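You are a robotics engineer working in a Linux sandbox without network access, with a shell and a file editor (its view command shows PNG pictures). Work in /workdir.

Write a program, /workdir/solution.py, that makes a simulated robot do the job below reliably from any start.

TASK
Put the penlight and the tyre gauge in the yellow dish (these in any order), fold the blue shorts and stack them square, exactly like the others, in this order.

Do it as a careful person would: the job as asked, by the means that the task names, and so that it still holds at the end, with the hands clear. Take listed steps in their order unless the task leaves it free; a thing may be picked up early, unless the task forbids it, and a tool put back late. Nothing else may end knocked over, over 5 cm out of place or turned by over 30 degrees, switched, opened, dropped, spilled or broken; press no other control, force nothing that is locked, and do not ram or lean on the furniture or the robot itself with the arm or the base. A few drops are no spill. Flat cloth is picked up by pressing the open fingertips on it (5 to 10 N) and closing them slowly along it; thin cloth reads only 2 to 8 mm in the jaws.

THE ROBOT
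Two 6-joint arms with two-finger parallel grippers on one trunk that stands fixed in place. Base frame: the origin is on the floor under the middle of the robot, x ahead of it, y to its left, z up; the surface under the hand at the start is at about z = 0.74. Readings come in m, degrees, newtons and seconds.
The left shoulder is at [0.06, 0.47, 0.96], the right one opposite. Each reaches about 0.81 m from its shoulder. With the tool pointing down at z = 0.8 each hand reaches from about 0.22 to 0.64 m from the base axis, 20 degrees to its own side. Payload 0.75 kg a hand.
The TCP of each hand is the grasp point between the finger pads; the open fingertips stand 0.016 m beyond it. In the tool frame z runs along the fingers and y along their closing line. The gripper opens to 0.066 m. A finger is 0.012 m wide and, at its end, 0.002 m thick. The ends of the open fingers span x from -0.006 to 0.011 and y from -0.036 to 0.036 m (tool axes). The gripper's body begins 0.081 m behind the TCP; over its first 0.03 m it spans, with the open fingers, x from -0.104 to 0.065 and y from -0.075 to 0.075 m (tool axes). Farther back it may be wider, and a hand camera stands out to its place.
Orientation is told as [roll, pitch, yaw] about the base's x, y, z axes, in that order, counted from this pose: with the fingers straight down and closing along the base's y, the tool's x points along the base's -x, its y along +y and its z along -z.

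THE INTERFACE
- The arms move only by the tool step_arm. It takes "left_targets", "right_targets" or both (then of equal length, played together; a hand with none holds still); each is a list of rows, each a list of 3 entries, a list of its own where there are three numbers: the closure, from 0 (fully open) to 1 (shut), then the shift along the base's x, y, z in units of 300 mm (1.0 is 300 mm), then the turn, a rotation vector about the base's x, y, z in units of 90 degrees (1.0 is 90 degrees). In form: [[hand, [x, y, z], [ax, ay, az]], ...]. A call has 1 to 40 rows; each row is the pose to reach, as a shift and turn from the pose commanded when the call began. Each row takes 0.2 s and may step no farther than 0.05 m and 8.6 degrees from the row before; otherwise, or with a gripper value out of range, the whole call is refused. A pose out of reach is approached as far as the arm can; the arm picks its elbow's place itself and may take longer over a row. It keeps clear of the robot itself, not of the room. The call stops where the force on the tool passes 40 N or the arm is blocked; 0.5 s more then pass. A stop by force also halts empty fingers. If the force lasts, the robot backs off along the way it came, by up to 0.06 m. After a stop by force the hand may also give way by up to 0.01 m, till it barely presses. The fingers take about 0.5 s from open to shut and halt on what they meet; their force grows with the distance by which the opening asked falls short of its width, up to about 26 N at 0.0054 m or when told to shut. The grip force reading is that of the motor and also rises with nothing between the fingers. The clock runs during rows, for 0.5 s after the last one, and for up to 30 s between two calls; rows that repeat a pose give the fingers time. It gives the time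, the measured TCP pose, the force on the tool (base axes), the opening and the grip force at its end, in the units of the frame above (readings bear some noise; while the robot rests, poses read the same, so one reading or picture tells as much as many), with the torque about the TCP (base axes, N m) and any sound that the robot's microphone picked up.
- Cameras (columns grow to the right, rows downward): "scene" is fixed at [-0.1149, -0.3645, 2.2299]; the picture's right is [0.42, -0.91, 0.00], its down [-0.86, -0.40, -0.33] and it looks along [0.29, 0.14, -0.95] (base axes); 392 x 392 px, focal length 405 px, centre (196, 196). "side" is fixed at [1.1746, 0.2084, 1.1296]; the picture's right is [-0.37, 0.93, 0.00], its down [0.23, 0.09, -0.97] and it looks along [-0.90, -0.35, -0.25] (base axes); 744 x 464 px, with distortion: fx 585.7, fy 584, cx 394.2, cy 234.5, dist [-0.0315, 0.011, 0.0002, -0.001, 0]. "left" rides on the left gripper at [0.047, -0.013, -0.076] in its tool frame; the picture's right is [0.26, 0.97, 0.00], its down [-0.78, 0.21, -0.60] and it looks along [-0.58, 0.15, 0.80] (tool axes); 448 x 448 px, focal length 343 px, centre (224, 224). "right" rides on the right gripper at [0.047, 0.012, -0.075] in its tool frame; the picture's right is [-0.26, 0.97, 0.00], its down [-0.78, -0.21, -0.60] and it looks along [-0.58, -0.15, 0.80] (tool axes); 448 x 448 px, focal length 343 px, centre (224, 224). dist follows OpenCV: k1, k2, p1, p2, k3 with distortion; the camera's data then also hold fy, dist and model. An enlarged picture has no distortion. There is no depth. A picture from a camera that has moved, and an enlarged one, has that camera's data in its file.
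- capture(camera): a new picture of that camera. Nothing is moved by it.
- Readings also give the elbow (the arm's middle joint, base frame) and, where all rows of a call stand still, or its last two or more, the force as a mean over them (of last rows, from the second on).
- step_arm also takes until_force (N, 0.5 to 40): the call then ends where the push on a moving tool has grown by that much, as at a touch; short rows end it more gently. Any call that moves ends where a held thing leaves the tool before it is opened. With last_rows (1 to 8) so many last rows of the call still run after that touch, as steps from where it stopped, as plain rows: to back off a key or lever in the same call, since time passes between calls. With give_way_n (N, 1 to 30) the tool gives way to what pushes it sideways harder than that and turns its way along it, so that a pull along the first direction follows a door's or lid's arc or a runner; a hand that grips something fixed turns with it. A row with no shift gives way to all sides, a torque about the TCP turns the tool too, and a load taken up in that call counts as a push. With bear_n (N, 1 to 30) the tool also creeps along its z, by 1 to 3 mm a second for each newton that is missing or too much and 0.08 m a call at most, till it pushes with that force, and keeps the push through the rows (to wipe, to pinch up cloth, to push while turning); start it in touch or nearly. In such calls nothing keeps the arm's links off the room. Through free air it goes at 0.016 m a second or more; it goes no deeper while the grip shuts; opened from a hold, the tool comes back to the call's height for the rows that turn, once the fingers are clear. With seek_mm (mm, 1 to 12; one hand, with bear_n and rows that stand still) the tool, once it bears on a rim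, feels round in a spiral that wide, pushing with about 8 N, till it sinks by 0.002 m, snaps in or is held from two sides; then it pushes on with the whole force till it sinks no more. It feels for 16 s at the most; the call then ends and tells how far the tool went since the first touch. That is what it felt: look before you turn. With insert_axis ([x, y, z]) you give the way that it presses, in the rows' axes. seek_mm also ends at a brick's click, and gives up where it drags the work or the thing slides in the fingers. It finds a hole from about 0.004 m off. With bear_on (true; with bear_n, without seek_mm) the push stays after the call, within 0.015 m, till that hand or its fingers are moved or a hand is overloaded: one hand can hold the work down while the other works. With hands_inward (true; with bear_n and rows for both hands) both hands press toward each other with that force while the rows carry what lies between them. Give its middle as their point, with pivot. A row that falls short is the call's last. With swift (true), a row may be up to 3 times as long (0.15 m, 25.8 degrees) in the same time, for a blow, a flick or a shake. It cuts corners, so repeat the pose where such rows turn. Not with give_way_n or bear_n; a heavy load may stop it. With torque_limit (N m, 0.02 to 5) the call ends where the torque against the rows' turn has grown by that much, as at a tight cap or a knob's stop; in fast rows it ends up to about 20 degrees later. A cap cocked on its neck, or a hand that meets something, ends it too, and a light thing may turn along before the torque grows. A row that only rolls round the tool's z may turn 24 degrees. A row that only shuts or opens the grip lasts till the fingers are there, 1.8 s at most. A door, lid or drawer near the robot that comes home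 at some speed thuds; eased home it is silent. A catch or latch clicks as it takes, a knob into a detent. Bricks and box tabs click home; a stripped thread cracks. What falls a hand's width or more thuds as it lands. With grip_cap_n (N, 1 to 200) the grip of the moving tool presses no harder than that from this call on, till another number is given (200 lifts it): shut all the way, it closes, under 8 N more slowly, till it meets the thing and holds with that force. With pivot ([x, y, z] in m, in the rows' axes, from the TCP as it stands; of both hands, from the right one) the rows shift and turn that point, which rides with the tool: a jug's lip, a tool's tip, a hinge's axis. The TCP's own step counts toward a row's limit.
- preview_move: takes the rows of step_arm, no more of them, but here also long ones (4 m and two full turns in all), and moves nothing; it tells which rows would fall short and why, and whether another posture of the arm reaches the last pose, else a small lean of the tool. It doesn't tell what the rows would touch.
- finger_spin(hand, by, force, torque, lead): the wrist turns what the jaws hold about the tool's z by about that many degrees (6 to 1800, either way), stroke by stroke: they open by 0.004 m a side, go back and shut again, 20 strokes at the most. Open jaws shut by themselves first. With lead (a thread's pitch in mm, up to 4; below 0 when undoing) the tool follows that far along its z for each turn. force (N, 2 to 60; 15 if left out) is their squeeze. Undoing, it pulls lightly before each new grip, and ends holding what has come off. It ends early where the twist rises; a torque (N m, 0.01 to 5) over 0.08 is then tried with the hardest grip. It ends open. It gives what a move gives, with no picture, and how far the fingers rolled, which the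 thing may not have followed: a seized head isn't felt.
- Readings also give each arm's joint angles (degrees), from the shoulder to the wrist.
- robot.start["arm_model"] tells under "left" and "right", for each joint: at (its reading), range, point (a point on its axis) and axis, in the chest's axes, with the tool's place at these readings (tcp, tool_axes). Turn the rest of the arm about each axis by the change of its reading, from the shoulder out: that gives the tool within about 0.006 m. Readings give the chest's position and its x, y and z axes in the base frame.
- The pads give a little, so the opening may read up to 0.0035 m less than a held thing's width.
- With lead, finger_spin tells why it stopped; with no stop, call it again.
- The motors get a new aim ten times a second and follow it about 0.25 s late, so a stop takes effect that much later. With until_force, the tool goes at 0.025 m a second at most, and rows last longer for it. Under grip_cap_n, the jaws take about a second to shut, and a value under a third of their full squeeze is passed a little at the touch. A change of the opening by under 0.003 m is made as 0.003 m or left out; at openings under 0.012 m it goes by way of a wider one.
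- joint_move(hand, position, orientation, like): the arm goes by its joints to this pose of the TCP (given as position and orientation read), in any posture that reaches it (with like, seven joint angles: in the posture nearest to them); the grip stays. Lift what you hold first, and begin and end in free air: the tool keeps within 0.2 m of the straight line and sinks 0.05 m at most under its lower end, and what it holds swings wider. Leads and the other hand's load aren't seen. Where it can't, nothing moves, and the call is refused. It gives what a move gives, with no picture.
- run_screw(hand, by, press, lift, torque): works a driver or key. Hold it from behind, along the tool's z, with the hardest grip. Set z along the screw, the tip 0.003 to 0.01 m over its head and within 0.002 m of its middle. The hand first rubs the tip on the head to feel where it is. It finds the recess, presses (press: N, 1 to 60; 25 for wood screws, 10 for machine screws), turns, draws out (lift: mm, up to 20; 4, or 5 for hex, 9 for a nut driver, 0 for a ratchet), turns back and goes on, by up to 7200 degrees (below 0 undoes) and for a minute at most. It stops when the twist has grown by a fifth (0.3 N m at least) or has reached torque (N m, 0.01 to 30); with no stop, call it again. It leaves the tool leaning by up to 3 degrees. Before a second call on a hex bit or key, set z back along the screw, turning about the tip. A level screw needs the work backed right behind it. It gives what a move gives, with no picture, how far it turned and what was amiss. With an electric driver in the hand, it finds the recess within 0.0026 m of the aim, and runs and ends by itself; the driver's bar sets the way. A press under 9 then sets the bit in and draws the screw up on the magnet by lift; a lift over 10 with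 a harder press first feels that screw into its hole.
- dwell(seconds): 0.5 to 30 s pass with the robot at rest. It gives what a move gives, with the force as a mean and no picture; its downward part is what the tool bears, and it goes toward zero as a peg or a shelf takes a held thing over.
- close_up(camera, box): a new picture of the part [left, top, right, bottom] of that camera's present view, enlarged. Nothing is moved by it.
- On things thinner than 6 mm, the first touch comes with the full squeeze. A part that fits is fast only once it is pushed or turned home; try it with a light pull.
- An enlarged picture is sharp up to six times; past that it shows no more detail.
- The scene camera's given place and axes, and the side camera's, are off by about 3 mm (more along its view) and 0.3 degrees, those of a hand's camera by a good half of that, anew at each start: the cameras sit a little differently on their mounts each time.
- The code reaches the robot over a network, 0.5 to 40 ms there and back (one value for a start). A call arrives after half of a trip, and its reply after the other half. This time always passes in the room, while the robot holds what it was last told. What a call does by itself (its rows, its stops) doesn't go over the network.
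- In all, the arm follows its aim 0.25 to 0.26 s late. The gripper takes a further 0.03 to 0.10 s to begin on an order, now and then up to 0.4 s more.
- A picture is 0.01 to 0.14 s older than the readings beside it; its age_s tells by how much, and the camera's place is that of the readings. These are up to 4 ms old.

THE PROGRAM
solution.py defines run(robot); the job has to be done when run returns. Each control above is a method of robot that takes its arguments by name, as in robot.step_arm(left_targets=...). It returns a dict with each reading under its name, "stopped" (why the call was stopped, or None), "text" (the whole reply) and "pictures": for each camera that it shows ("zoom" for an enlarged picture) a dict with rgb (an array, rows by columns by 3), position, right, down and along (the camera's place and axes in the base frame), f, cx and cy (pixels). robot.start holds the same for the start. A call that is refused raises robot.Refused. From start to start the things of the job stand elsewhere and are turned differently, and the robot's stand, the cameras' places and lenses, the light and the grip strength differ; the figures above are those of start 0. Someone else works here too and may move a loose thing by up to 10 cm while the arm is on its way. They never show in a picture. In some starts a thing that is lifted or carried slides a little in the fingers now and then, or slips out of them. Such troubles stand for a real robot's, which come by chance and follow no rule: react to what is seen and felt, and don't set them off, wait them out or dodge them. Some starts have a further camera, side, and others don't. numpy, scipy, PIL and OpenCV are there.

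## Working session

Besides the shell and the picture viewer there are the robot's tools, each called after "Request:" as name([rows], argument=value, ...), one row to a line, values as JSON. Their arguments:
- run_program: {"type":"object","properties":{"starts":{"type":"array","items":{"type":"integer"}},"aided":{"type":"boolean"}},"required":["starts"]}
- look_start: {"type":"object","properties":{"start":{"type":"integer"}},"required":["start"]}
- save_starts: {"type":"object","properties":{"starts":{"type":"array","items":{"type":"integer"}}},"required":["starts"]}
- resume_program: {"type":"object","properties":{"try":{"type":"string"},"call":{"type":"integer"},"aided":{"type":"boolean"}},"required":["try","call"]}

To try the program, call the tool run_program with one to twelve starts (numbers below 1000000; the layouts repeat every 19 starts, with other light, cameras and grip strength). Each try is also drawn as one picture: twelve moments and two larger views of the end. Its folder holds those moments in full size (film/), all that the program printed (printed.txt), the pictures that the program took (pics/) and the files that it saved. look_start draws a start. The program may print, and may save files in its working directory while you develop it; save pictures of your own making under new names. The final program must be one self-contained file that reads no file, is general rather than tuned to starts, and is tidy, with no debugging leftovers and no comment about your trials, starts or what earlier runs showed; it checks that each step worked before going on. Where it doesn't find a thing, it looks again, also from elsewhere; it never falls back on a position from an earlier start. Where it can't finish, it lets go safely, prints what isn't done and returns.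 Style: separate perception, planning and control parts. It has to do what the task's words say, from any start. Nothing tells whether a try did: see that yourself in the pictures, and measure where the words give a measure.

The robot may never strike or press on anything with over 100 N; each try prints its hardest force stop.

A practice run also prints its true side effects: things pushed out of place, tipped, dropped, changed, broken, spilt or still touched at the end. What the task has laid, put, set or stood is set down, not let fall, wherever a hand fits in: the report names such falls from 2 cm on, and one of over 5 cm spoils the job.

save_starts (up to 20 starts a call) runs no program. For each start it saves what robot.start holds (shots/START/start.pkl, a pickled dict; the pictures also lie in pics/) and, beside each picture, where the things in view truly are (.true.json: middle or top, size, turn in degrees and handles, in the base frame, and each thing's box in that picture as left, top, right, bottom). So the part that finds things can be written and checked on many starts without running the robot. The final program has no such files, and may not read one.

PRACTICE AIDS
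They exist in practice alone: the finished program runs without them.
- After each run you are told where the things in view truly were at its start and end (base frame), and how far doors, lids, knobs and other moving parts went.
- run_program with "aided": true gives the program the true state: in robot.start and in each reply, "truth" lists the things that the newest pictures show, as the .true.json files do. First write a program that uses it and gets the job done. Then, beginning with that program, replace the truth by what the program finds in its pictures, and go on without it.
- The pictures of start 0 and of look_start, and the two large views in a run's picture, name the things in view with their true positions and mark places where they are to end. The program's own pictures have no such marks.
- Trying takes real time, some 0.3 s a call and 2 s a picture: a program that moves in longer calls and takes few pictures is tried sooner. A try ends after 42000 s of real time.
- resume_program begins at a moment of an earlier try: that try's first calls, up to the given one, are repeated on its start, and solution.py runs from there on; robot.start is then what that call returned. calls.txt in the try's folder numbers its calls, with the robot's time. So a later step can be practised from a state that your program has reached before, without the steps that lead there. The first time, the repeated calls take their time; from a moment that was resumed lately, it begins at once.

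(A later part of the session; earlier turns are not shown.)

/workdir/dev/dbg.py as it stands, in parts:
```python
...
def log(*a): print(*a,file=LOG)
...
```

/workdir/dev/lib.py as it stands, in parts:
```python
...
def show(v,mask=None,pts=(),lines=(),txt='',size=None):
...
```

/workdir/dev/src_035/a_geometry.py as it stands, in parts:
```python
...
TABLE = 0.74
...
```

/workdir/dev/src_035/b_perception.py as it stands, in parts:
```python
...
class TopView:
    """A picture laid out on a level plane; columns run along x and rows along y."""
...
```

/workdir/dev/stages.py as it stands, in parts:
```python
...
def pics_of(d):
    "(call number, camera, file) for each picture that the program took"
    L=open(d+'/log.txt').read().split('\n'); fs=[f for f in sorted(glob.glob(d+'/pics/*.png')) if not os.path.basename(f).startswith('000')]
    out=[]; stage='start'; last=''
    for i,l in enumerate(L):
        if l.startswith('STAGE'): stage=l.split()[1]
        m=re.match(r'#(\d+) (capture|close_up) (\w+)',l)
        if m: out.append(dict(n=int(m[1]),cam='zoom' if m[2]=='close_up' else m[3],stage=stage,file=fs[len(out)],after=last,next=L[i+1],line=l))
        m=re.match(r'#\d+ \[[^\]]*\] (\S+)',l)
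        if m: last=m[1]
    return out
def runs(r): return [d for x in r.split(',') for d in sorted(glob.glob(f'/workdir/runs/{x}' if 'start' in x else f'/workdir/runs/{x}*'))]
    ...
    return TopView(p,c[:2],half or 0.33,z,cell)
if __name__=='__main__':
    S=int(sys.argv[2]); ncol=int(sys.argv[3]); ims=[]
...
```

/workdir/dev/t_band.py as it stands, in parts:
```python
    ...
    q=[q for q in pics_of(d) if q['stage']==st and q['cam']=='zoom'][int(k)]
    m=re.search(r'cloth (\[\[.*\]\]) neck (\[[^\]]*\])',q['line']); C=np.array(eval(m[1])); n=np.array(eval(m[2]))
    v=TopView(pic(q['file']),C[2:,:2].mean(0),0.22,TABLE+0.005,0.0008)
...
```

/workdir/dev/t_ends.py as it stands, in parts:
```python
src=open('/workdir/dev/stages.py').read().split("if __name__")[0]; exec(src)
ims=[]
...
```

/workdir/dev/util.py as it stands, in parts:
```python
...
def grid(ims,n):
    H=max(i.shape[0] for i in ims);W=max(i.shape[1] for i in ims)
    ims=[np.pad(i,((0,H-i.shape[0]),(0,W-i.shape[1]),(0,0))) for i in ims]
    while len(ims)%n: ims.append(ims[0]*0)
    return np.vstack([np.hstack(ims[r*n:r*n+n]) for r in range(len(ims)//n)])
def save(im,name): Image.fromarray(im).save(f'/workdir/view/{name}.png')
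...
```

Request:
run_program(starts=[190,191,192,193,194,195,197,198,199,202,205,207], aided=true)

```text
start 190: the program ran to its end; ended at 635 s after 426 calls; force stops 1, the hardest at 47 N; side effects: none; picture: runs/035_start190/film.png
truly, at the start (base frame, m): penlight middle [0.282, 0.1, 0.751], turned -90.0 degrees; yellow dish inside top [0.32, -0.67, 0.744], turned -90.0 degrees; tyre gauge middle [0.343, 0.278, 0.749], turned -22.0 degrees; blue shorts middle [0.521, 0.103, 0.777], its own corners (two of the hem, then the upper outer ends) [[0.509, 0.058, 0.745], [0.639, 0.064, 0.745], [0.64, 0.168, 0.75], [0.493, 0.197, 0.746]], the middle of its top edge [0.597, 0.122, 0.745], 18% lying open; grey laundry tray middle [0.542, 0.109, 0.762], turned -1.0 degrees
truly, at the end (base frame, m): penlight middle [0.297, -0.655, 0.755], turned 92.0 degrees; yellow dish inside top [0.321, -0.677, 0.744], turned -90.0 degrees; tyre gauge middle [0.335, -0.682, 0.753], turned -91.0 degrees; blue shorts middle [0.37, -0.009, 0.749], its own corners (two of the hem, then the upper outer ends) [[0.483, -0.219, 0.751], [0.492, -0.237, 0.759], [0.411, 0.105, 0.749], [0.408, 0.138, 0.753]], the middle of its top edge [0.262, 0.188, 0.761], 42% lying open; yellow dish middle [0.321, -0.677, 0.752], turned -90.0 degrees
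CBA

start 191: the program ran to its end; ended at 732 s after 493 calls; force stops 0; side effects: work shorts pile was pushed out of place; picture: runs/035_start191/film.png
truly, at the start (base frame, m): penlight middle [0.301, 0.319, 0.751], turned 115.0 degrees; yellow dish inside top [0.27, -0.32, 0.744], turned -90.0 degrees; tyre gauge middle [0.29, 0.574, 0.749], turned 156.0 degrees; blue shorts middle [0.513, 0.505, 0.777], its own corners (two of the hem, then the upper outer ends) [[0.5, 0.46, 0.745], [0.63, 0.462, 0.745], [0.635, 0.566, 0.75], [0.488, 0.6, 0.746]], the middle of its top edge [0.59, 0.521, 0.745], 18% lying open; yellow dish middle [0.27, -0.32, 0.752], turned -90.0 degrees; folded blue shorts middle [0.534, -0.274, 0.764], turned -92.0 degrees; folded blue shorts middle [0.525, -0.272, 0.748], turned -95.0 degrees; grey laundry tray middle [0.534, 0.51, 0.762], turned -3.0 degrees
truly, at the end (base frame, m): penlight middle [0.257, -0.319, 0.755], turned 71.0 degrees; yellow dish inside top [0.271, -0.32, 0.744], turned -90.0 degrees; tyre gauge middle [0.29, -0.323, 0.753], turned 84.0 degrees; blue shorts middle [0.364, 0.019, 0.752], its own corners (two of the hem, then the upper outer ends) [[0.481, -0.18, 0.77], [0.46, -0.186, 0.775], [0.426, 0.166, 0.789], [0.357, 0.16, 0.744]], the middle of its top edge [0.274, 0.184, 0.745], 42% lying open
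CBA

start 192: the program ran to its end; ended at 634 s after 417 calls; force stops 0; side effects: work shorts is still touched; picture: runs/035_start192/film.png
truly, at the start (base frame, m): penlight middle [0.461, 0.478, 0.751], turned 80.0 degrees; yellow dish inside top [0.42, -0.37, 0.744], turned -90.0 degrees; tyre gauge middle [0.399, 0.481, 0.749], turned -108.0 degrees; blue shorts middle [0.644, 0.415, 0.777], its own corners (two of the hem, then the upper outer ends) [[0.632, 0.37, 0.745], [0.762, 0.375, 0.745], [0.764, 0.48, 0.75], [0.617, 0.51, 0.746]], the middle of its top edge [0.72, 0.434, 0.745], 18% lying open; yellow dish middle [0.42, -0.37, 0.752], turned -90.0 degrees
truly, at the end (base frame, m): penlight middle [0.4, -0.351, 0.755], turned 86.0 degrees; yellow dish inside top [0.42, -0.37, 0.744], turned -90.0 degrees; tyre gauge middle [0.433, -0.362, 0.753], turned -93.0 degrees; blue shorts middle [0.576, 0.084, 0.756], its own corners (two of the hem, then the upper outer ends) [[0.425, 0.264, 0.742], [0.423, -0.167, 0.755], [0.653, -0.098, 0.756], [0.67, 0.244, 0.775]], the middle of its top edge [0.639, 0.099, 0.767], 47% lying open; grey laundry tray middle [0.692, 0.555, 0.762], turned 4.0 degrees; folded blue shorts middle [0.664, -0.433, 0.748], turned -94.0 degrees; folded blue shorts middle [0.673, -0.434, 0.764], turned -91.0 degrees; yellow dish middle [0.42, -0.37, 0.752], turned -90.0 degrees
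CBA

start 193: the program ran to its end; ended at 597 s after 392 calls; force stops 0; side effects: none; picture: runs/035_start193/film.png
truly, at the start (base frame, m): penlight middle [0.283, 0.304, 0.751], turned 177.0 degrees; yellow dish inside top [0.27, -0.52, 0.744], turned -90.0 degrees; tyre gauge middle [0.39, 0.041, 0.749], turned -26.0 degrees; blue shorts middle [0.49, 0.247, 0.777], its own corners (two of the hem, then the upper outer ends) [[0.488, 0.2, 0.745], [0.614, 0.232, 0.745], [0.594, 0.335, 0.75], [0.444, 0.333, 0.746]], the middle of its top edge [0.561, 0.28, 0.745], 18% lying open; grey laundry tray middle [0.509, 0.257, 0.762], turned 10.0 degrees
truly, at the end (base frame, m): penlight middle [0.255, -0.513, 0.755], turned 76.0 degrees; yellow dish inside top [0.27, -0.52, 0.744], turned -90.0 degrees; tyre gauge middle [0.285, -0.527, 0.753], turned -93.0 degrees; blue shorts middle [0.379, 0.006, 0.751], its own corners (two of the hem, then the upper outer ends) [[0.431, -0.241, 0.756], [0.465, -0.22, 0.768], [0.446, 0.128, 0.78], [0.436, 0.091, 0.75]], the middle of its top edge [0.36, 0.182, 0.742], 45% lying open; yellow dish middle [0.27, -0.52, 0.752], turned -90.0 degrees
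CBA

start 194: the program ran to its end; ended at 572 s after 374 calls; force stops 0; side effects: none; picture: runs/035_start194/film.png
truly, at the start (base frame, m): penlight middle [0.352, 0.516, 0.751], turned 118.0 degrees; yellow dish inside top [0.37, -0.42, 0.744], turned -90.0 degrees; tyre gauge middle [0.527, 0.224, 0.749], turned -26.0 degrees; blue shorts middle [0.59, 0.456, 0.777], its own corners (two of the hem, then the upper outer ends) [[0.587, 0.41, 0.745], [0.714, 0.441, 0.745], [0.694, 0.544, 0.75], [0.544, 0.543, 0.746]], the middle of its top edge [0.66, 0.49, 0.745], 18% lying open
truly, at the end (base frame, m): penlight middle [0.345, -0.402, 0.755], turned 89.0 degrees; yellow dish inside top [0.37, -0.42, 0.744], turned -90.0 degrees; tyre gauge middle [0.38, -0.417, 0.753], turned -86.0 degrees; blue shorts middle [0.414, 0.022, 0.75], its own corners (two of the hem, then the upper outer ends) [[0.535, -0.191, 0.746], [0.54, -0.224, 0.752], [0.485, 0.092, 0.755], [0.423, 0.109, 0.748]], the middle of its top edge [0.317, 0.179, 0.773], 44% lying open
ABC

start 195: the program ran to its end; ended at 613 s after 421 calls; force stops 0; side effects: work shorts pile was pushed out of place; picture: runs/035_start195/film.png
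truly, at the start (base frame, m): penlight middle [0.288, 0.385, 0.751], turned 64.0 degrees; yellow dish inside top [0.27, -0.42, 0.744], turned -90.0 degrees; tyre gauge middle [0.374, 0.292, 0.749], turned 168.0 degrees; blue shorts middle [0.468, 0.465, 0.777], its own corners (two of the hem, then the upper outer ends) [[0.458, 0.42, 0.745], [0.588, 0.431, 0.745], [0.585, 0.536, 0.75], [0.436, 0.558, 0.746]], the middle of its top edge [0.543, 0.487, 0.745], 18% lying open; grey laundry tray middle [0.489, 0.472, 0.762], turned 1.0 degrees
truly, at the end (base frame, m): penlight middle [0.252, -0.407, 0.755], turned 67.0 degrees; yellow dish inside top [0.27, -0.42, 0.744], turned -90.0 degrees; tyre gauge middle [0.285, -0.414, 0.753], turned 82.0 degrees; blue shorts middle [0.512, 0.089, 0.747], its own corners (two of the hem, then the upper outer ends) [[0.323, 0.352, 0.748], [0.299, -0.136, 0.747], [0.655, -0.097, 0.745], [0.639, 0.222, 0.754]], the middle of its top edge [0.615, 0.077, 0.755], 76% lying open; yellow dish middle [0.27, -0.42, 0.752], turned -90.0 degrees
BCA

start 197: the program ran to its end; ended at 854 s after 549 calls; force stops 0; side effects: work shorts is still touched; picture: runs/035_start197/film.png
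truly, at the start (base frame, m): penlight middle [0.384, 0.471, 0.751], turned -126.0 degrees; yellow dish inside top [0.37, -0.52, 0.744], turned -90.0 degrees; tyre gauge middle [0.381, 0.287, 0.749], turned 149.0 degrees; blue shorts middle [0.6, 0.297, 0.777], its own corners (two of the hem, then the upper outer ends) [[0.58, 0.255, 0.745], [0.709, 0.236, 0.745], [0.729, 0.338, 0.75], [0.59, 0.394, 0.746]], the middle of its top edge [0.678, 0.301, 0.745], 18% lying open; grey laundry tray middle [0.621, 0.299, 0.762], turned -12.0 degrees
truly, at the end (base frame, m): penlight middle [0.348, -0.531, 0.755], turned -91.0 degrees; yellow dish inside top [0.37, -0.52, 0.744], turned -90.0 degrees; tyre gauge middle [0.382, -0.515, 0.753], turned 89.0 degrees; blue shorts middle [0.412, 0.217, 0.751], its own corners (two of the hem, then the upper outer ends) [[0.462, 0.05, 0.744], [0.421, 0.084, 0.741], [0.558, 0.208, 0.787], [0.574, 0.215, 0.741]], the middle of its top edge [0.555, 0.364, 0.744], 31% lying open; yellow dish middle [0.37, -0.52, 0.752], turned -90.0 degrees
ABC

start 198: the program ran to its end; ended at 458 s after 315 calls; force stops 0; side effects: work shorts is still touched; picture: runs/035_start198/film.png
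truly, at the start (base frame, m): penlight middle [0.439, 0.425, 0.751], turned 111.0 degrees; yellow dish inside top [0.42, -0.37, 0.744], turned -90.0 degrees; tyre gauge middle [0.399, 0.305, 0.749], turned 105.0 degrees; blue shorts middle [0.621, 0.473, 0.777], its own corners (two of the hem, then the upper outer ends) [[0.609, 0.428, 0.745], [0.74, 0.432, 0.745], [0.742, 0.537, 0.75], [0.594, 0.567, 0.746]], the middle of its top edge [0.697, 0.49, 0.745], 18% lying open
truly, at the end (base frame, m): penlight middle [0.398, -0.357, 0.755], turned 89.0 degrees; yellow dish inside top [0.42, -0.37, 0.744], turned -90.0 degrees; tyre gauge middle [0.433, -0.358, 0.753], turned 85.0 degrees; blue shorts middle [0.574, 0.078, 0.753], its own corners (two of the hem, then the upper outer ends) [[0.42, 0.33, 0.747], [0.416, -0.137, 0.742], [0.643, -0.086, 0.776], [0.645, 0.26, 0.768]], the middle of its top edge [0.644, 0.093, 0.777], 51% lying open; grey laundry tray middle [0.642, 0.535, 0.762], turned -3.0 degrees; folded blue shorts middle [0.75, -0.416, 0.748], turned -90.0 degrees; folded blue shorts middle [0.758, -0.414, 0.764], turned -87.0 degrees; yellow dish middle [0.42, -0.37, 0.752], turned -90.0 degrees
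ABC

start 199: the program ran to its end; ended at 657 s after 446 calls; force stops 1, the hardest at 57 N; side effects: work shorts pile was pushed out of place; picture: runs/035_start199/film.png
truly, at the start (base frame, m): penlight middle [0.248, 0.442, 0.751], turned -69.0 degrees; yellow dish inside top [0.27, -0.42, 0.744], turned -90.0 degrees; tyre gauge middle [0.27, 0.209, 0.749], turned -80.0 degrees; blue shorts middle [0.475, 0.473, 0.777], its own corners (two of the hem, then the upper outer ends) [[0.458, 0.43, 0.745], [0.588, 0.419, 0.745], [0.603, 0.522, 0.75], [0.46, 0.57, 0.746]], the middle of its top edge [0.553, 0.482, 0.745], 18% lying open; grey laundry tray middle [0.497, 0.476, 0.762], turned -9.0 degrees
truly, at the end (base frame, m): penlight middle [0.253, -0.42, 0.755], turned -101.0 degrees; yellow dish inside top [0.27, -0.42, 0.744], turned -90.0 degrees; tyre gauge middle [0.286, -0.427, 0.753], turned -89.0 degrees; blue shorts middle [0.379, -0.001, 0.75], its own corners (two of the hem, then the upper outer ends) [[0.492, -0.219, 0.758], [0.502, -0.245, 0.752], [0.431, 0.122, 0.763], [0.405, 0.099, 0.756]], the middle of its top edge [0.274, 0.186, 0.765], 43% lying open; yellow dish middle [0.27, -0.42, 0.752], turned -90.0 degrees
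CBA

start 202: the program ran to its end; ended at 631 s after 416 calls; force stops 0; side effects: work shorts is still touched; picture: runs/035_start202/film.png
truly, at the start (base frame, m): penlight middle [0.297, 0.483, 0.751], turned 156.0 degrees; yellow dish inside top [0.32, -0.47, 0.744], turned -90.0 degrees; tyre gauge middle [0.33, 0.408, 0.749], turned -32.0 degrees; blue shorts middle [0.556, 0.4, 0.777], its own corners (two of the hem, then the upper outer ends) [[0.535, 0.359, 0.745], [0.663, 0.337, 0.745], [0.687, 0.438, 0.75], [0.549, 0.498, 0.746]], the middle of its top edge [0.634, 0.402, 0.745], 18% lying open; grey laundry tray middle [0.577, 0.402, 0.762], turned -14.0 degrees
truly, at the end (base frame, m): penlight middle [0.306, -0.463, 0.755], turned 85.0 degrees; yellow dish inside top [0.321, -0.47, 0.744], turned -90.0 degrees; tyre gauge middle [0.337, -0.475, 0.753], turned -93.0 degrees; blue shorts middle [0.373, 0.229, 0.753], its own corners (two of the hem, then the upper outer ends) [[0.484, 0.115, 0.744], [0.424, 0.116, 0.749], [0.495, 0.219, 0.796], [0.479, 0.212, 0.745]], the middle of its top edge [0.531, 0.334, 0.745], 29% lying open; yellow dish middle [0.321, -0.47, 0.752], turned -90.0 degrees
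CBA

start 205: the program ran to its end; ended at 926 s after 581 calls; force stops 0; side effects: work shorts is still touched; picture: runs/035_start205/film.png
truly, at the start (base frame, m): penlight middle [0.379, 0.395, 0.751], turned -77.0 degrees; yellow dish inside top [0.37, -0.42, 0.744], turned -90.0 degrees; tyre gauge middle [0.548, 0.2, 0.749], turned -18.0 degrees; blue shorts middle [0.594, 0.459, 0.777], its own corners (two of the hem, then the upper outer ends) [[0.583, 0.414, 0.745], [0.714, 0.424, 0.745], [0.711, 0.529, 0.75], [0.563, 0.553, 0.746]], the middle of its top edge [0.669, 0.481, 0.745], 18% lying open
truly, at the end (base frame, m): penlight middle [0.353, -0.417, 0.755], turned -97.0 degrees; yellow dish inside top [0.37, -0.42, 0.744], turned -90.0 degrees; tyre gauge middle [0.384, -0.413, 0.753], turned -100.0 degrees; blue shorts middle [0.415, 0.194, 0.752], its own corners (two of the hem, then the upper outer ends) [[0.448, 0.037, 0.753], [0.485, 0.025, 0.749], [0.534, 0.133, 0.772], [0.57, 0.21, 0.741]], the middle of its top edge [0.57, 0.302, 0.768], 32% lying open; grey laundry tray middle [0.614, 0.553, 0.762], turned 0.0 degrees
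CBA

start 207: the program ran to its end; ended at 676 s after 443 calls; force stops 0; side effects: work shorts is still touched; picture: runs/035_start207/film.png
truly, at the start (base frame, m): penlight middle [0.333, 0.387, 0.751], turned -26.0 degrees; yellow dish inside top [0.32, -0.57, 0.744], turned -90.0 degrees; tyre gauge middle [0.339, 0.176, 0.749], turned -144.0 degrees; blue shorts middle [0.539, 0.219, 0.777], its own corners (two of the hem, then the upper outer ends) [[0.53, 0.173, 0.745], [0.66, 0.187, 0.745], [0.655, 0.291, 0.75], [0.506, 0.311, 0.746]], the middle of its top edge [0.614, 0.242, 0.745], 18% lying open; grey laundry tray middle [0.56, 0.226, 0.762], turned 2.0 degrees
truly, at the end (base frame, m): penlight middle [0.3, -0.583, 0.755], turned -82.0 degrees; yellow dish inside top [0.32, -0.57, 0.744], turned -90.0 degrees; tyre gauge middle [0.333, -0.567, 0.753], turned 94.0 degrees; blue shorts middle [0.355, 0.223, 0.751], its own corners (two of the hem, then the upper outer ends) [[0.437, 0.07, 0.748], [0.466, 0.084, 0.745], [0.451, 0.173, 0.788], [0.503, 0.231, 0.741]], the middle of its top edge [0.481, 0.346, 0.769], 29% lying open; yellow dish middle [0.32, -0.57, 0.752], turned -90.0 degrees
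BCA
```

```bash
cd /workdir; cat > dev/ov.sh <<'E'
#!/bin/bash
for d in /workdir/runs/$1*; do echo "== ${d##*/}"; grep -E "^(STAGE|SETBACK|KeyError)|^#" $d/log.txt | awk '/^#/{if(match($0,/\[[0-9.]+ rt[0-9]+\]/)) {t=substr($0,RSTART+1,RLENGTH-2); sub(/.*rt/,"",t)}; next} {printf "%s(%s) ", ($1=="SETBACK"? "!!" $3 "_" $4 "_" $5 "_" $6 "_" $7:$2 $3), t}'; echo; done
E
chmod +x dev/ov.sh; dev/ov.sh 035
cat > dev/t_band2.py <<'E'
src=open('/workdir/dev/stages.py').read().split("if __name__")[0]; exec(src)
ims={}
for d in runs(sys.argv[1]):
    vs=re.findall(r'STAGE band (\w)',open(d+'/log.txt').read()); P=pics_of(d); k=0
    for i,q in enumerate(P):
        if q['stage']=='band' and q['cam']=='zoom':
            m=[re.search(r'cloth (\[\[.*\]\]) neck (\[[^\]]*\])',x['line']) for x in P[:i+1]]; m=[x for x in m if x][-1]; C=np.array(eval(m[1])); n=np.array(eval(m[2]))
            v=TopView(pic(q['file']),C[2:,:2].mean(0),0.2,TABLE+0.005,0.0008)
            im=show(v,pts=[C[2:,:2],n[:2]],size=400)[140:300].copy(); im=np.clip((im.astype(float)-20)*1.5,0,255).astype(np.uint8); cv2.putText(im,f"{d[-3:]} {vs[k]}{k} "+('P+' if C[0,1]>C[1,1] else 'P-'),(2,12),0,0.45,(255,0,0),1); ims.setdefault(vs[k],[]).append(im); k+=1
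L=[]
for k in sorted(ims): L+=ims[k]+[np.zeros_like(ims[k][0])]*(-len(ims[k])%4)
save(grid(L,4),'a')
E
python3 dev/t_band2.py 035
```

```text
== 035_start190
corner(205) chain(362) tail(362) trail(697) trail(895) endsC(956) endedTrue(1247) lay(1247) bandC(1337) hems(1351) chain(1578) trail(1641) endsB(1722) endedTrue(2280) lay(2280) bandB(2510) hems(2535) chain(2807) trail(2950) endsA(3071) endedTrue(3775) lay(3775) bandA(3929) flat(3944) line(4777) halved(5027) !!shorts_are_not_halved_neatly(5033) 
== 035_start191
corner(140) chain(208) tail(208) trail(416) trail(602) endsC(670) endedTrue(949) lay(949) bandC(1041) hems(1049) chain(1212) trail(1285) endsB(1363) endedTrue(1734) lay(1734) bandB(1840) hems(1853) chain(2110) trail(2202) endsA(2292) endedFalse(3117) tail(3241) tail(3855) trail(4310) trail(4580) endsA(4651) endedTrue(5032) lay(5032) bandA(5127) flat(5139) line(5657) halved(5819) !!shorts_are_not_halved_neatly(5828) 
== 035_start192
corner(155) chain(229) tail(229) trail(518) trail(739) endsC(798) endedTrue(1204) lay(1204) !!shorts_do_not_lie_flat(1576) chain(1576) tail(1754) trail(2322) trail(2880) endsB(3030) endedTrue(3648) lay(3648) !!shorts_do_not_lie_flat(4120) chain(4120) tail(4320) trail(4665) trail(4987) endsA(5087) endedTrue(5535) lay(5535) !!shorts_do_not_lie_flat(5907) 
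== 035_start193
corner(184) chain(259) tail(259) trail(512) trail(700) endsC(764) endedTrue(1036) lay(1036) bandC(1110) hems(1119) chain(1226) trail(1274) endsB(1336) endedTrue(1810) lay(1810) bandB(1977) hems(1997) chain(2215) trail(2306) endsA(2456) endedTrue(3202) lay(3202) bandA(3352) flat(3363) line(4306) halved(4520) !!shorts_are_not_halved_neatly(4529) 
== 035_start194
corner(154) chain(220) tail(220) trail(460) trail(663) endsA(720) endedTrue(1079) lay(1079) bandA(1178) hems(1188) chain(1357) trail(1437) endsB(1515) endedTrue(1986) lay(1986) bandB(2203) hems(2210) chain(2457) trail(2605) endsC(2764) endedTrue(3340) lay(3340) bandC(3524) flat(3537) line(4245) halved(4517) !!shorts_are_not_halved_neatly(4526) 
== 035_start195
corner(186) chain(249) tail(249) trail(489) trail(688) endsB(750) endedTrue(1110) lay(1110) bandB(1194) hems(1204) chain(1316) trail(1371) endsC(1435) endedTrue(1812) lay(1812) bandC(1940) hems(1965) chain(2291) tail(2622) trail(3081) endsA(3192) endedTrue(3761) lay(3761) bandA(3893) flat(3902) !!waistband's_middle_is_not_caught(4469) 
== 035_start197
corner(196) chain(366) tail(366) trail(574) trail(747) endsA(801) endedTrue(1141) lay(1141) bandA(1241) hems(1252) chain(1383) trail(1464) endsB(1535) endedFalse(2255) tail(2255) tail(2672) trail(3155) trail(3732) endsB(3836) endedTrue(4614) lay(4614) bandB(4732) hems(4743) chain(4918) trail(5021) endsC(5102) endedTrue(5636) lay(5636) bandC(5756) flat(5778) line(6188) halved(6311) packed(6732) !!shorts_are_not_folded_neatly(6780) 
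== 035_start198
corner(161) chain(231) tail(231) tail(323) tail(365) tail(404) tail(444) tail(482) tail(520) tail(558) tail(598) tail(636) tail(673) tail(709) !!waistband_is_not_found_(745) chain(745) tail(745) tail(784) tail(821) tail(860) tail(897) tail(934) tail(970) tail(1006) tail(1040) tail(1075) tail(1110) tail(1144) !!waistband_is_not_found_(1177) chain(1177) tail(1177) tail(1210) tail(1243) tail(1276) tail(1312) tail(1347) tail(1384) tail(1423) tail(1461) trail(1608) trail(1869) endsC(2013) endedTrue(2770) lay(2770) !!shorts_do_not_lie_flat(3295) 
== 035_start199
corner(236) chain(304) tail(304) trail(516) trail(695) endsC(756) endedTrue(1077) lay(1077) bandC(1165) hems(1175) chain(1363) trail(1452) endsB(1526) endedTrue(3020) lay(3020) bandB(3170) hems(3189) chain(3419) trail(3524) endsA(3613) endedTrue(4152) lay(4152) bandA(4284) flat(4294) line(4847) halved(5058) !!shorts_are_not_halved_neatly(5068) 
== 035_start202
corner(192) chain(473) tail(473) trail(660) trail(862) endsC(926) endedTrue(1256) lay(1256) bandC(1374) hems(1384) chain(1498) trail(1560) endsB(1648) endedTrue(2226) lay(2226) bandB(2418) hems(2431) chain(2675) trail(2845) endsA(3005) endedTrue(3709) lay(3709) bandA(3884) flat(3899) line(4342) halved(4575) packed(5350) !!shorts_are_not_folded_neatly(5429) 
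== 035_start205
corner(136) chain(388) tail(388) trail(620) trail(834) endsC(898) endedTrue(1230) lay(1230) bandC(1342) hems(1354) chain(1534) trail(1602) endsB(1701) endedTrue(2658) lay(2658) bandB(2882) hems(2897) chain(3119) trail(3226) endsA(3327) endedFalse(3981) tail(4101) trail(4565) trail(5023) endsA(5100) endedFalse(5501) tail(5578) trail(5831) trail(6001) endsA(6052) endedTrue(6379) lay(6379) bandA(6451) flat(6461) line(7006) halved(7148) packed(7500) good(7555) 
== 035_start207
corner(204) chain(284) tail(284) trail(488) trail(697) endsB(754) endedTrue(1062) lay(1062) bandB(1154) hems(1168) chain(1281) trail(1323) endsC(1383) endedTrue(1755) lay(1755) bandC(1892) hems(1909) chain(2199) tail(2498) trail(2847) endsA(2975) endedTrue(3477) lay(3477) bandA(3613) flat(3627) line(4814) halved(5056) packed(5565) good(5653) 
```

View /workdir/view/a.png

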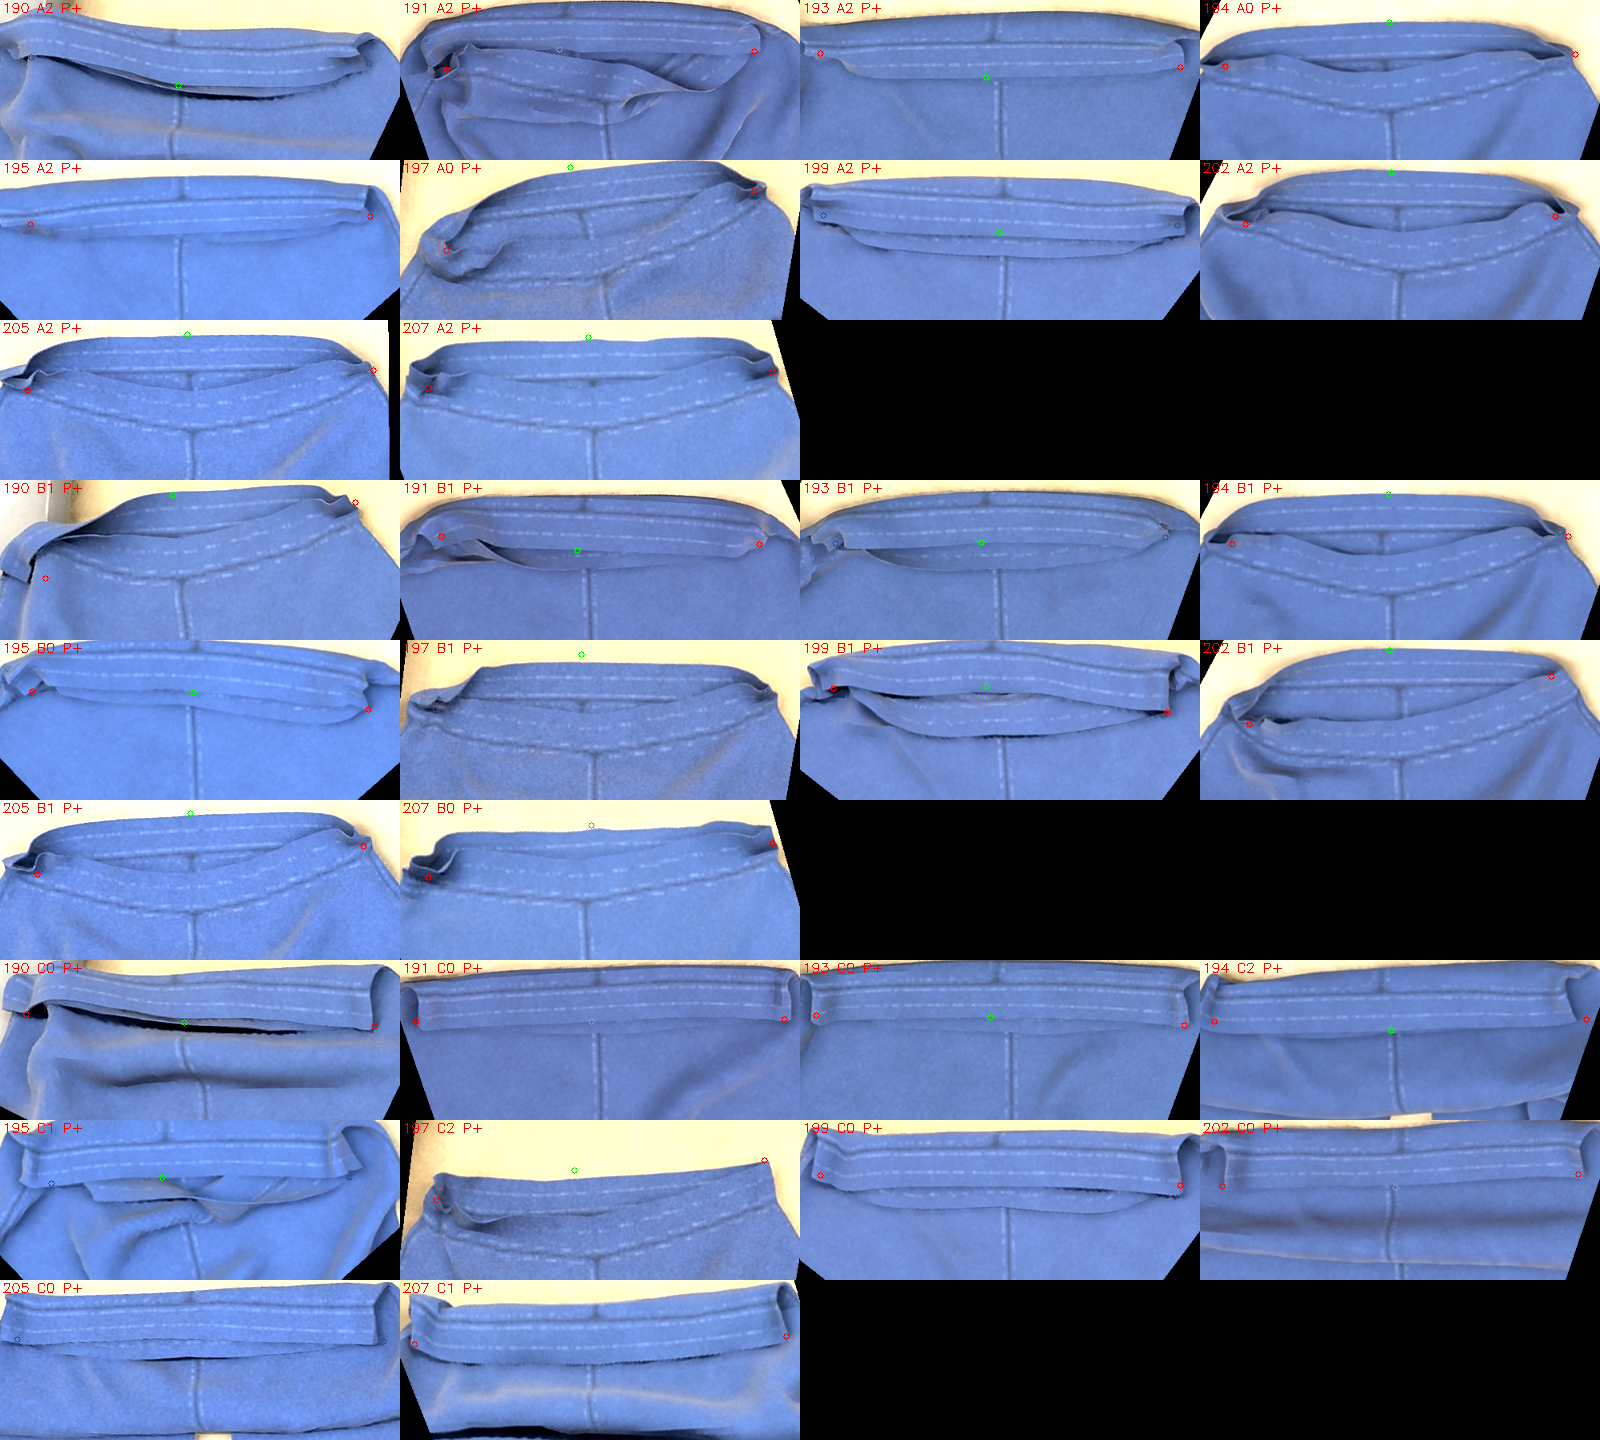

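```bash
cd /workdir; grep -nE "inner_hem|SETBACK|STAGE lay" runs/035_start192/log.txt runs/035_start198/log.txt | cut -c1-150; awk '/STAGE corner/{f=1} f' runs/035_start198/log.txt | sed 's/0\././g; s/  */ /g' | cut -c1-190 | head -60
```

```text
runs/035_start192/log.txt:272:STAGE lay
runs/035_start192/log.txt:276:   = inner_hem_corners [[0.452, 0.053], [0.454, 0.101]]
runs/035_start192/log.txt:281:   = inner_hem_corners [[0.438, 0.055], [0.448, 0.105]]
runs/035_start192/log.txt:286:   = inner_hem_corners [[0.436, 0.051], [0.446, 0.101]]
runs/035_start192/log.txt:287:SETBACK the shorts do not lie flat
runs/035_start192/log.txt:399:STAGE lay
runs/035_start192/log.txt:403:   = inner_hem_corners [[0.44, 0.031], [0.442, 0.071]]
runs/035_start192/log.txt:408:   = inner_hem_corners [[0.438, 0.041], [0.432, 0.069]]
runs/035_start192/log.txt:413:   = inner_hem_corners [[0.46, 0.053], [0.45, 0.067]]
runs/035_start192/log.txt:414:SETBACK the shorts do not lie flat
runs/035_start192/log.txt:519:STAGE lay
runs/035_start192/log.txt:523:   = inner_hem_corners [[0.472, 0.083], [0.454, 0.123]]
runs/035_start192/log.txt:528:   = inner_hem_corners [[0.486, 0.089], [0.466, 0.133]]
runs/035_start192/log.txt:533:   = inner_hem_corners [[0.452, 0.077], [0.446, 0.131]]
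runs/035_start192/log.txt:534:SETBACK the shorts do not lie flat
runs/035_start198/log.txt:245:SETBACK the waistband is not found
runs/035_start198/log.txt:307:SETBACK the waistband is not found
runs/035_start198/log.txt:430:STAGE lay
runs/035_start198/log.txt:434:   = inner_hem_corners [[0.434, 0.025], [0.45, 0.083]]
runs/035_start198/log.txt:439:   = inner_hem_corners [[0.442, 0.031], [0.452, 0.085]]
runs/035_start198/log.txt:444:   = inner_hem_corners [[0.434, 0.029], [0.44, 0.085]]
runs/035_start198/log.txt:445:SETBACK the shorts do not lie flat
STAGE corner
#134 close_up scene
 = find_tray Box(F([.64 .526] -2.4) .299x.224)
#135 close_up scene
#136 [144.8 rt167] hover<take_corner_from_tray | l [.601 .607 .811] e[-2 0 -2] F[-2 1 1] o.0445 g0 y-2 t1
#137 capture left
 = tip_near ([.59, .635], [.244, -.97], .67346936)
#138 [146.3 rt188] press<pinch | l [.611 .612 .769] e[ 3 -3 13] F[-5 -3 14] o.0435 g0 y-2 t1
#139 [148.0 rt217] shut<pinch | l [.609 .614 .763] e[ 1 -1 8] F[ 0 0 10] o.0017 g32 y-3 t1
#140 [148.9 rt231] pinch<pinch_or_leave | l [.6 .612 .766] e[ -9 -2 -22] F[-1 1 -1] o.0017 g30 y-2 t2
ORDER ABC
STAGE chain
STAGE tail
#141 [15.8 rt258] raise_clear<take_lowest_corner | l [.603 .612 1.073] e[ 3 1 -27] F[-2 0 -2] o.0017 g31 y-3 t18
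#142 [153.4 rt283] raise_clear<take_lowest_corner | l [.503 .251 1.381] e[ 3 1 -9] F[-4 1 -7] o.0015 g31 y-27 t69
#143 [155.9 rt304] draw_out_tail<take_lowest_corner | l [.441 .013 1.461] e[ 8 -7 -9] F[-2 4 -6] o.0015 g31 y-51 t109
#144 [158.6 rt323] draw_out_tail<take_lowest_corner | l [.442 .294 1.281] e[ 9 -6 -9] F[ 3 0 -1] o.0015 g31 y-25 t69
#145 close_up scene cloth [[.43, .271, .784], [.606, .164, .742], [.36, .367, .958], [.433, .302, 1.236]] neck [.364, .312, 1.049] open .18 top 1.274
 = farthest_tip ([.485, .12], [.238, .971], 1.000)
STAGE tail
#146 [161.3 rt346] draw_out_tail<take_lowest_corner | l [.439 .014 1.462] e[ 6 -6 -8] F[-2 6 -7] o.0015 g31 y-51 t109
#147 [164.0 rt365] draw_out_tail<take_lowest_corner | l [.441 .295 1.281] e[ 8 -5 -9] F[ 3 -1 0] o.0015 g31 y-25 t69
#148 close_up scene cloth [[.41, .299, .786], [.565, .103, .742], [.42, .414, .96], [.438, .306, 1.236]] neck [.385, .363, 1.052] open .2 top 1.274
 = farthest_tip ([.506, .097], [.002, 1.0], 1.000)
STAGE tail
#149 [166.8 rt387] draw_out_tail<take_lowest_corner | l [.443 .013 1.462] e[10 -6 -8] F[-2 5 -6] o.0015 g31 y-51 t109
#150 [169.3 rt404] draw_out_tail<take_lowest_corner | l [.444 .296 1.279] e[ 11 -4 -11] F[ 3 -2 0] o.0015 g31 y-25 t69
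#151 close_up scene cloth [[.418, .285, .783], [.559, .098, .743], [.402, .396, .954], [.439, .306, 1.234]] neck [.379, .337, 1.046] open .19 top 1.272
 = farthest_tip ([.489, .094], [.044, .999], 1.000)
STAGE tail
#152 [172.1 rt426] draw_out_tail<take_lowest_corner | l [.439 .017 1.461] e[ 6 -3 -9] F[-1 5 -6] o.0015 g31 y-51 t109
#153 [174.7 rt444] draw_out_tail<take_lowest_corner | l [.444 .294 1.28 ] e[ 11 -6 -10] F[ 2 -1 0] o.0015 g31 y-25 t69
#154 close_up scene cloth [[.415, .283, .784], [.552, .091, .743], [.408, .396, .955], [.439, .304, 1.235]] neck [.381, .34, 1.047] open .19 top 1.273
 = farthest_tip ([.522, .088], [.044, .999], 1.000)
STAGE tail
#155 [177.5 rt465] draw_out_tail<take_lowest_corner | l [.439 .012 1.459] e[ 6 -7 -11] F[-2 5 -6] o.0015 g31 y-51 t109
#156 [18.0 rt482] draw_out_tail<take_lowest_corner | l [.442 .294 1.281] e[ 9 -6 -9] F[ 2 -2 -1] o.0015 g31 y-25 t69
#157 close_up scene cloth [[.417, .278, .784], [.548, .092, .743], [.399, .389, .954], [.437, .303, 1.236]] neck [.378, .33, 1.047] open .19 top 1.273
 = farthest_tip ([.532, .088], [.044, .999], 1.000)
STAGE tail
#158 [182.8 rt502] draw_out_tail<take_lowest_corner | l [.441 .014 1.459] e[ 8 -5 -11] F[-3 4 -6] o.0015 g30 y-51 t109
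#159 [185.3 rt520] draw_out_tail<take_lowest_corner | l [.445 .294 1.28 ] e[ 12 -6 -10] F[ 3 -2 0] o.0015 g31 y-25 t69
#160 close_up scene cloth [[.421, .28, .784], [.553, .091, .743], [.405, .392, .954], [.44, .304, 1.236]] neck [.382, .334, 1.047] open .19 top 1.273
 = farthest_tip ([.545, .087], [-.177, .984], 1.000)
STAGE tail
#161 [188.1 rt541] draw_out_tail<take_lowest_corner | l [.44 .014 1.46 ] e[ 7 -6 -10] F[-2 5 -7] o.0015 g30 y-51 t109
#162 [19.7 rt558] draw_out_tail<take_lowest_corner | l [.444 .294 1.282] e[11 -6 -8] F[ 3 0 -1] o.0015 g31 y-25 t69
#163 close_up scene cloth [[.419, .282, .785], [.552, .094, .743], [.405, .393, .956], [.44, .304, 1.237]] neck [.382, .334, 1.049] open .19 top 1.274
 = farthest_tip ([.544, .089], [-.128, .992], 1.000)
STAGE tail
#164 [193.5 rt578] draw_out_tail<take_lowest_corner | l [.44 .011 1.462] e[ 7 -8 -8] F[-2 6 -7] o.0015 g31 y-51 t109
#165 [196.3 rt598] draw_out_tail<take_lowest_corner | l [.439 .297 1.278] e[ 6 -3 -12] F[ 2 -1 -1] o.0015 g31 y-25 t69
#166 close_up scene cloth [[.393, .311, .784], [.548, .092, .742], [.457, .427, .959], [.44, .31, 1.235]] neck [.416, .391, 1.054] open .2 top 1.271
 = farthest_tip ([.539, .088], [-.015, 1.0], 1.000)
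STAGE tail
#167 [199.1 rt618] draw_out_tail<take_lowest_corner | l [.442 .013 1.459] e[ 9 -6 -11] F[-2 5 -6] o.0015 g31 y-51 t109
#168 [201.7 rt636] draw_out_tail<take_lowest_corner | l [.443 .294 1.281] e[10 -6 -9] F[ 4 -2 0] o.0015 g31 y-25 t69
#169 close_up scene cloth [[.411, .286, .785], [.548, .083, .743], [.42, .402, .956], [.44, .305, 1.237]] neck [.386, .351, 1.05] open .2 top 1.273
 = farthest_tip ([.55, .079], [-.347, .938], 1.000)
STAGE tail
```

```bash
cd /workdir; python3 dev/stages.py 035_start192,035_start198 320 5 lay:zoom:0 lay:zoom:1 lay:zoom:2 lay:zoom:4 lay:zoom:7 tail:zoom:0 tail:zoom:1 tail:zoom:2 trail:zoom:0 trail:zoom:1
```

```text
(no output)
```

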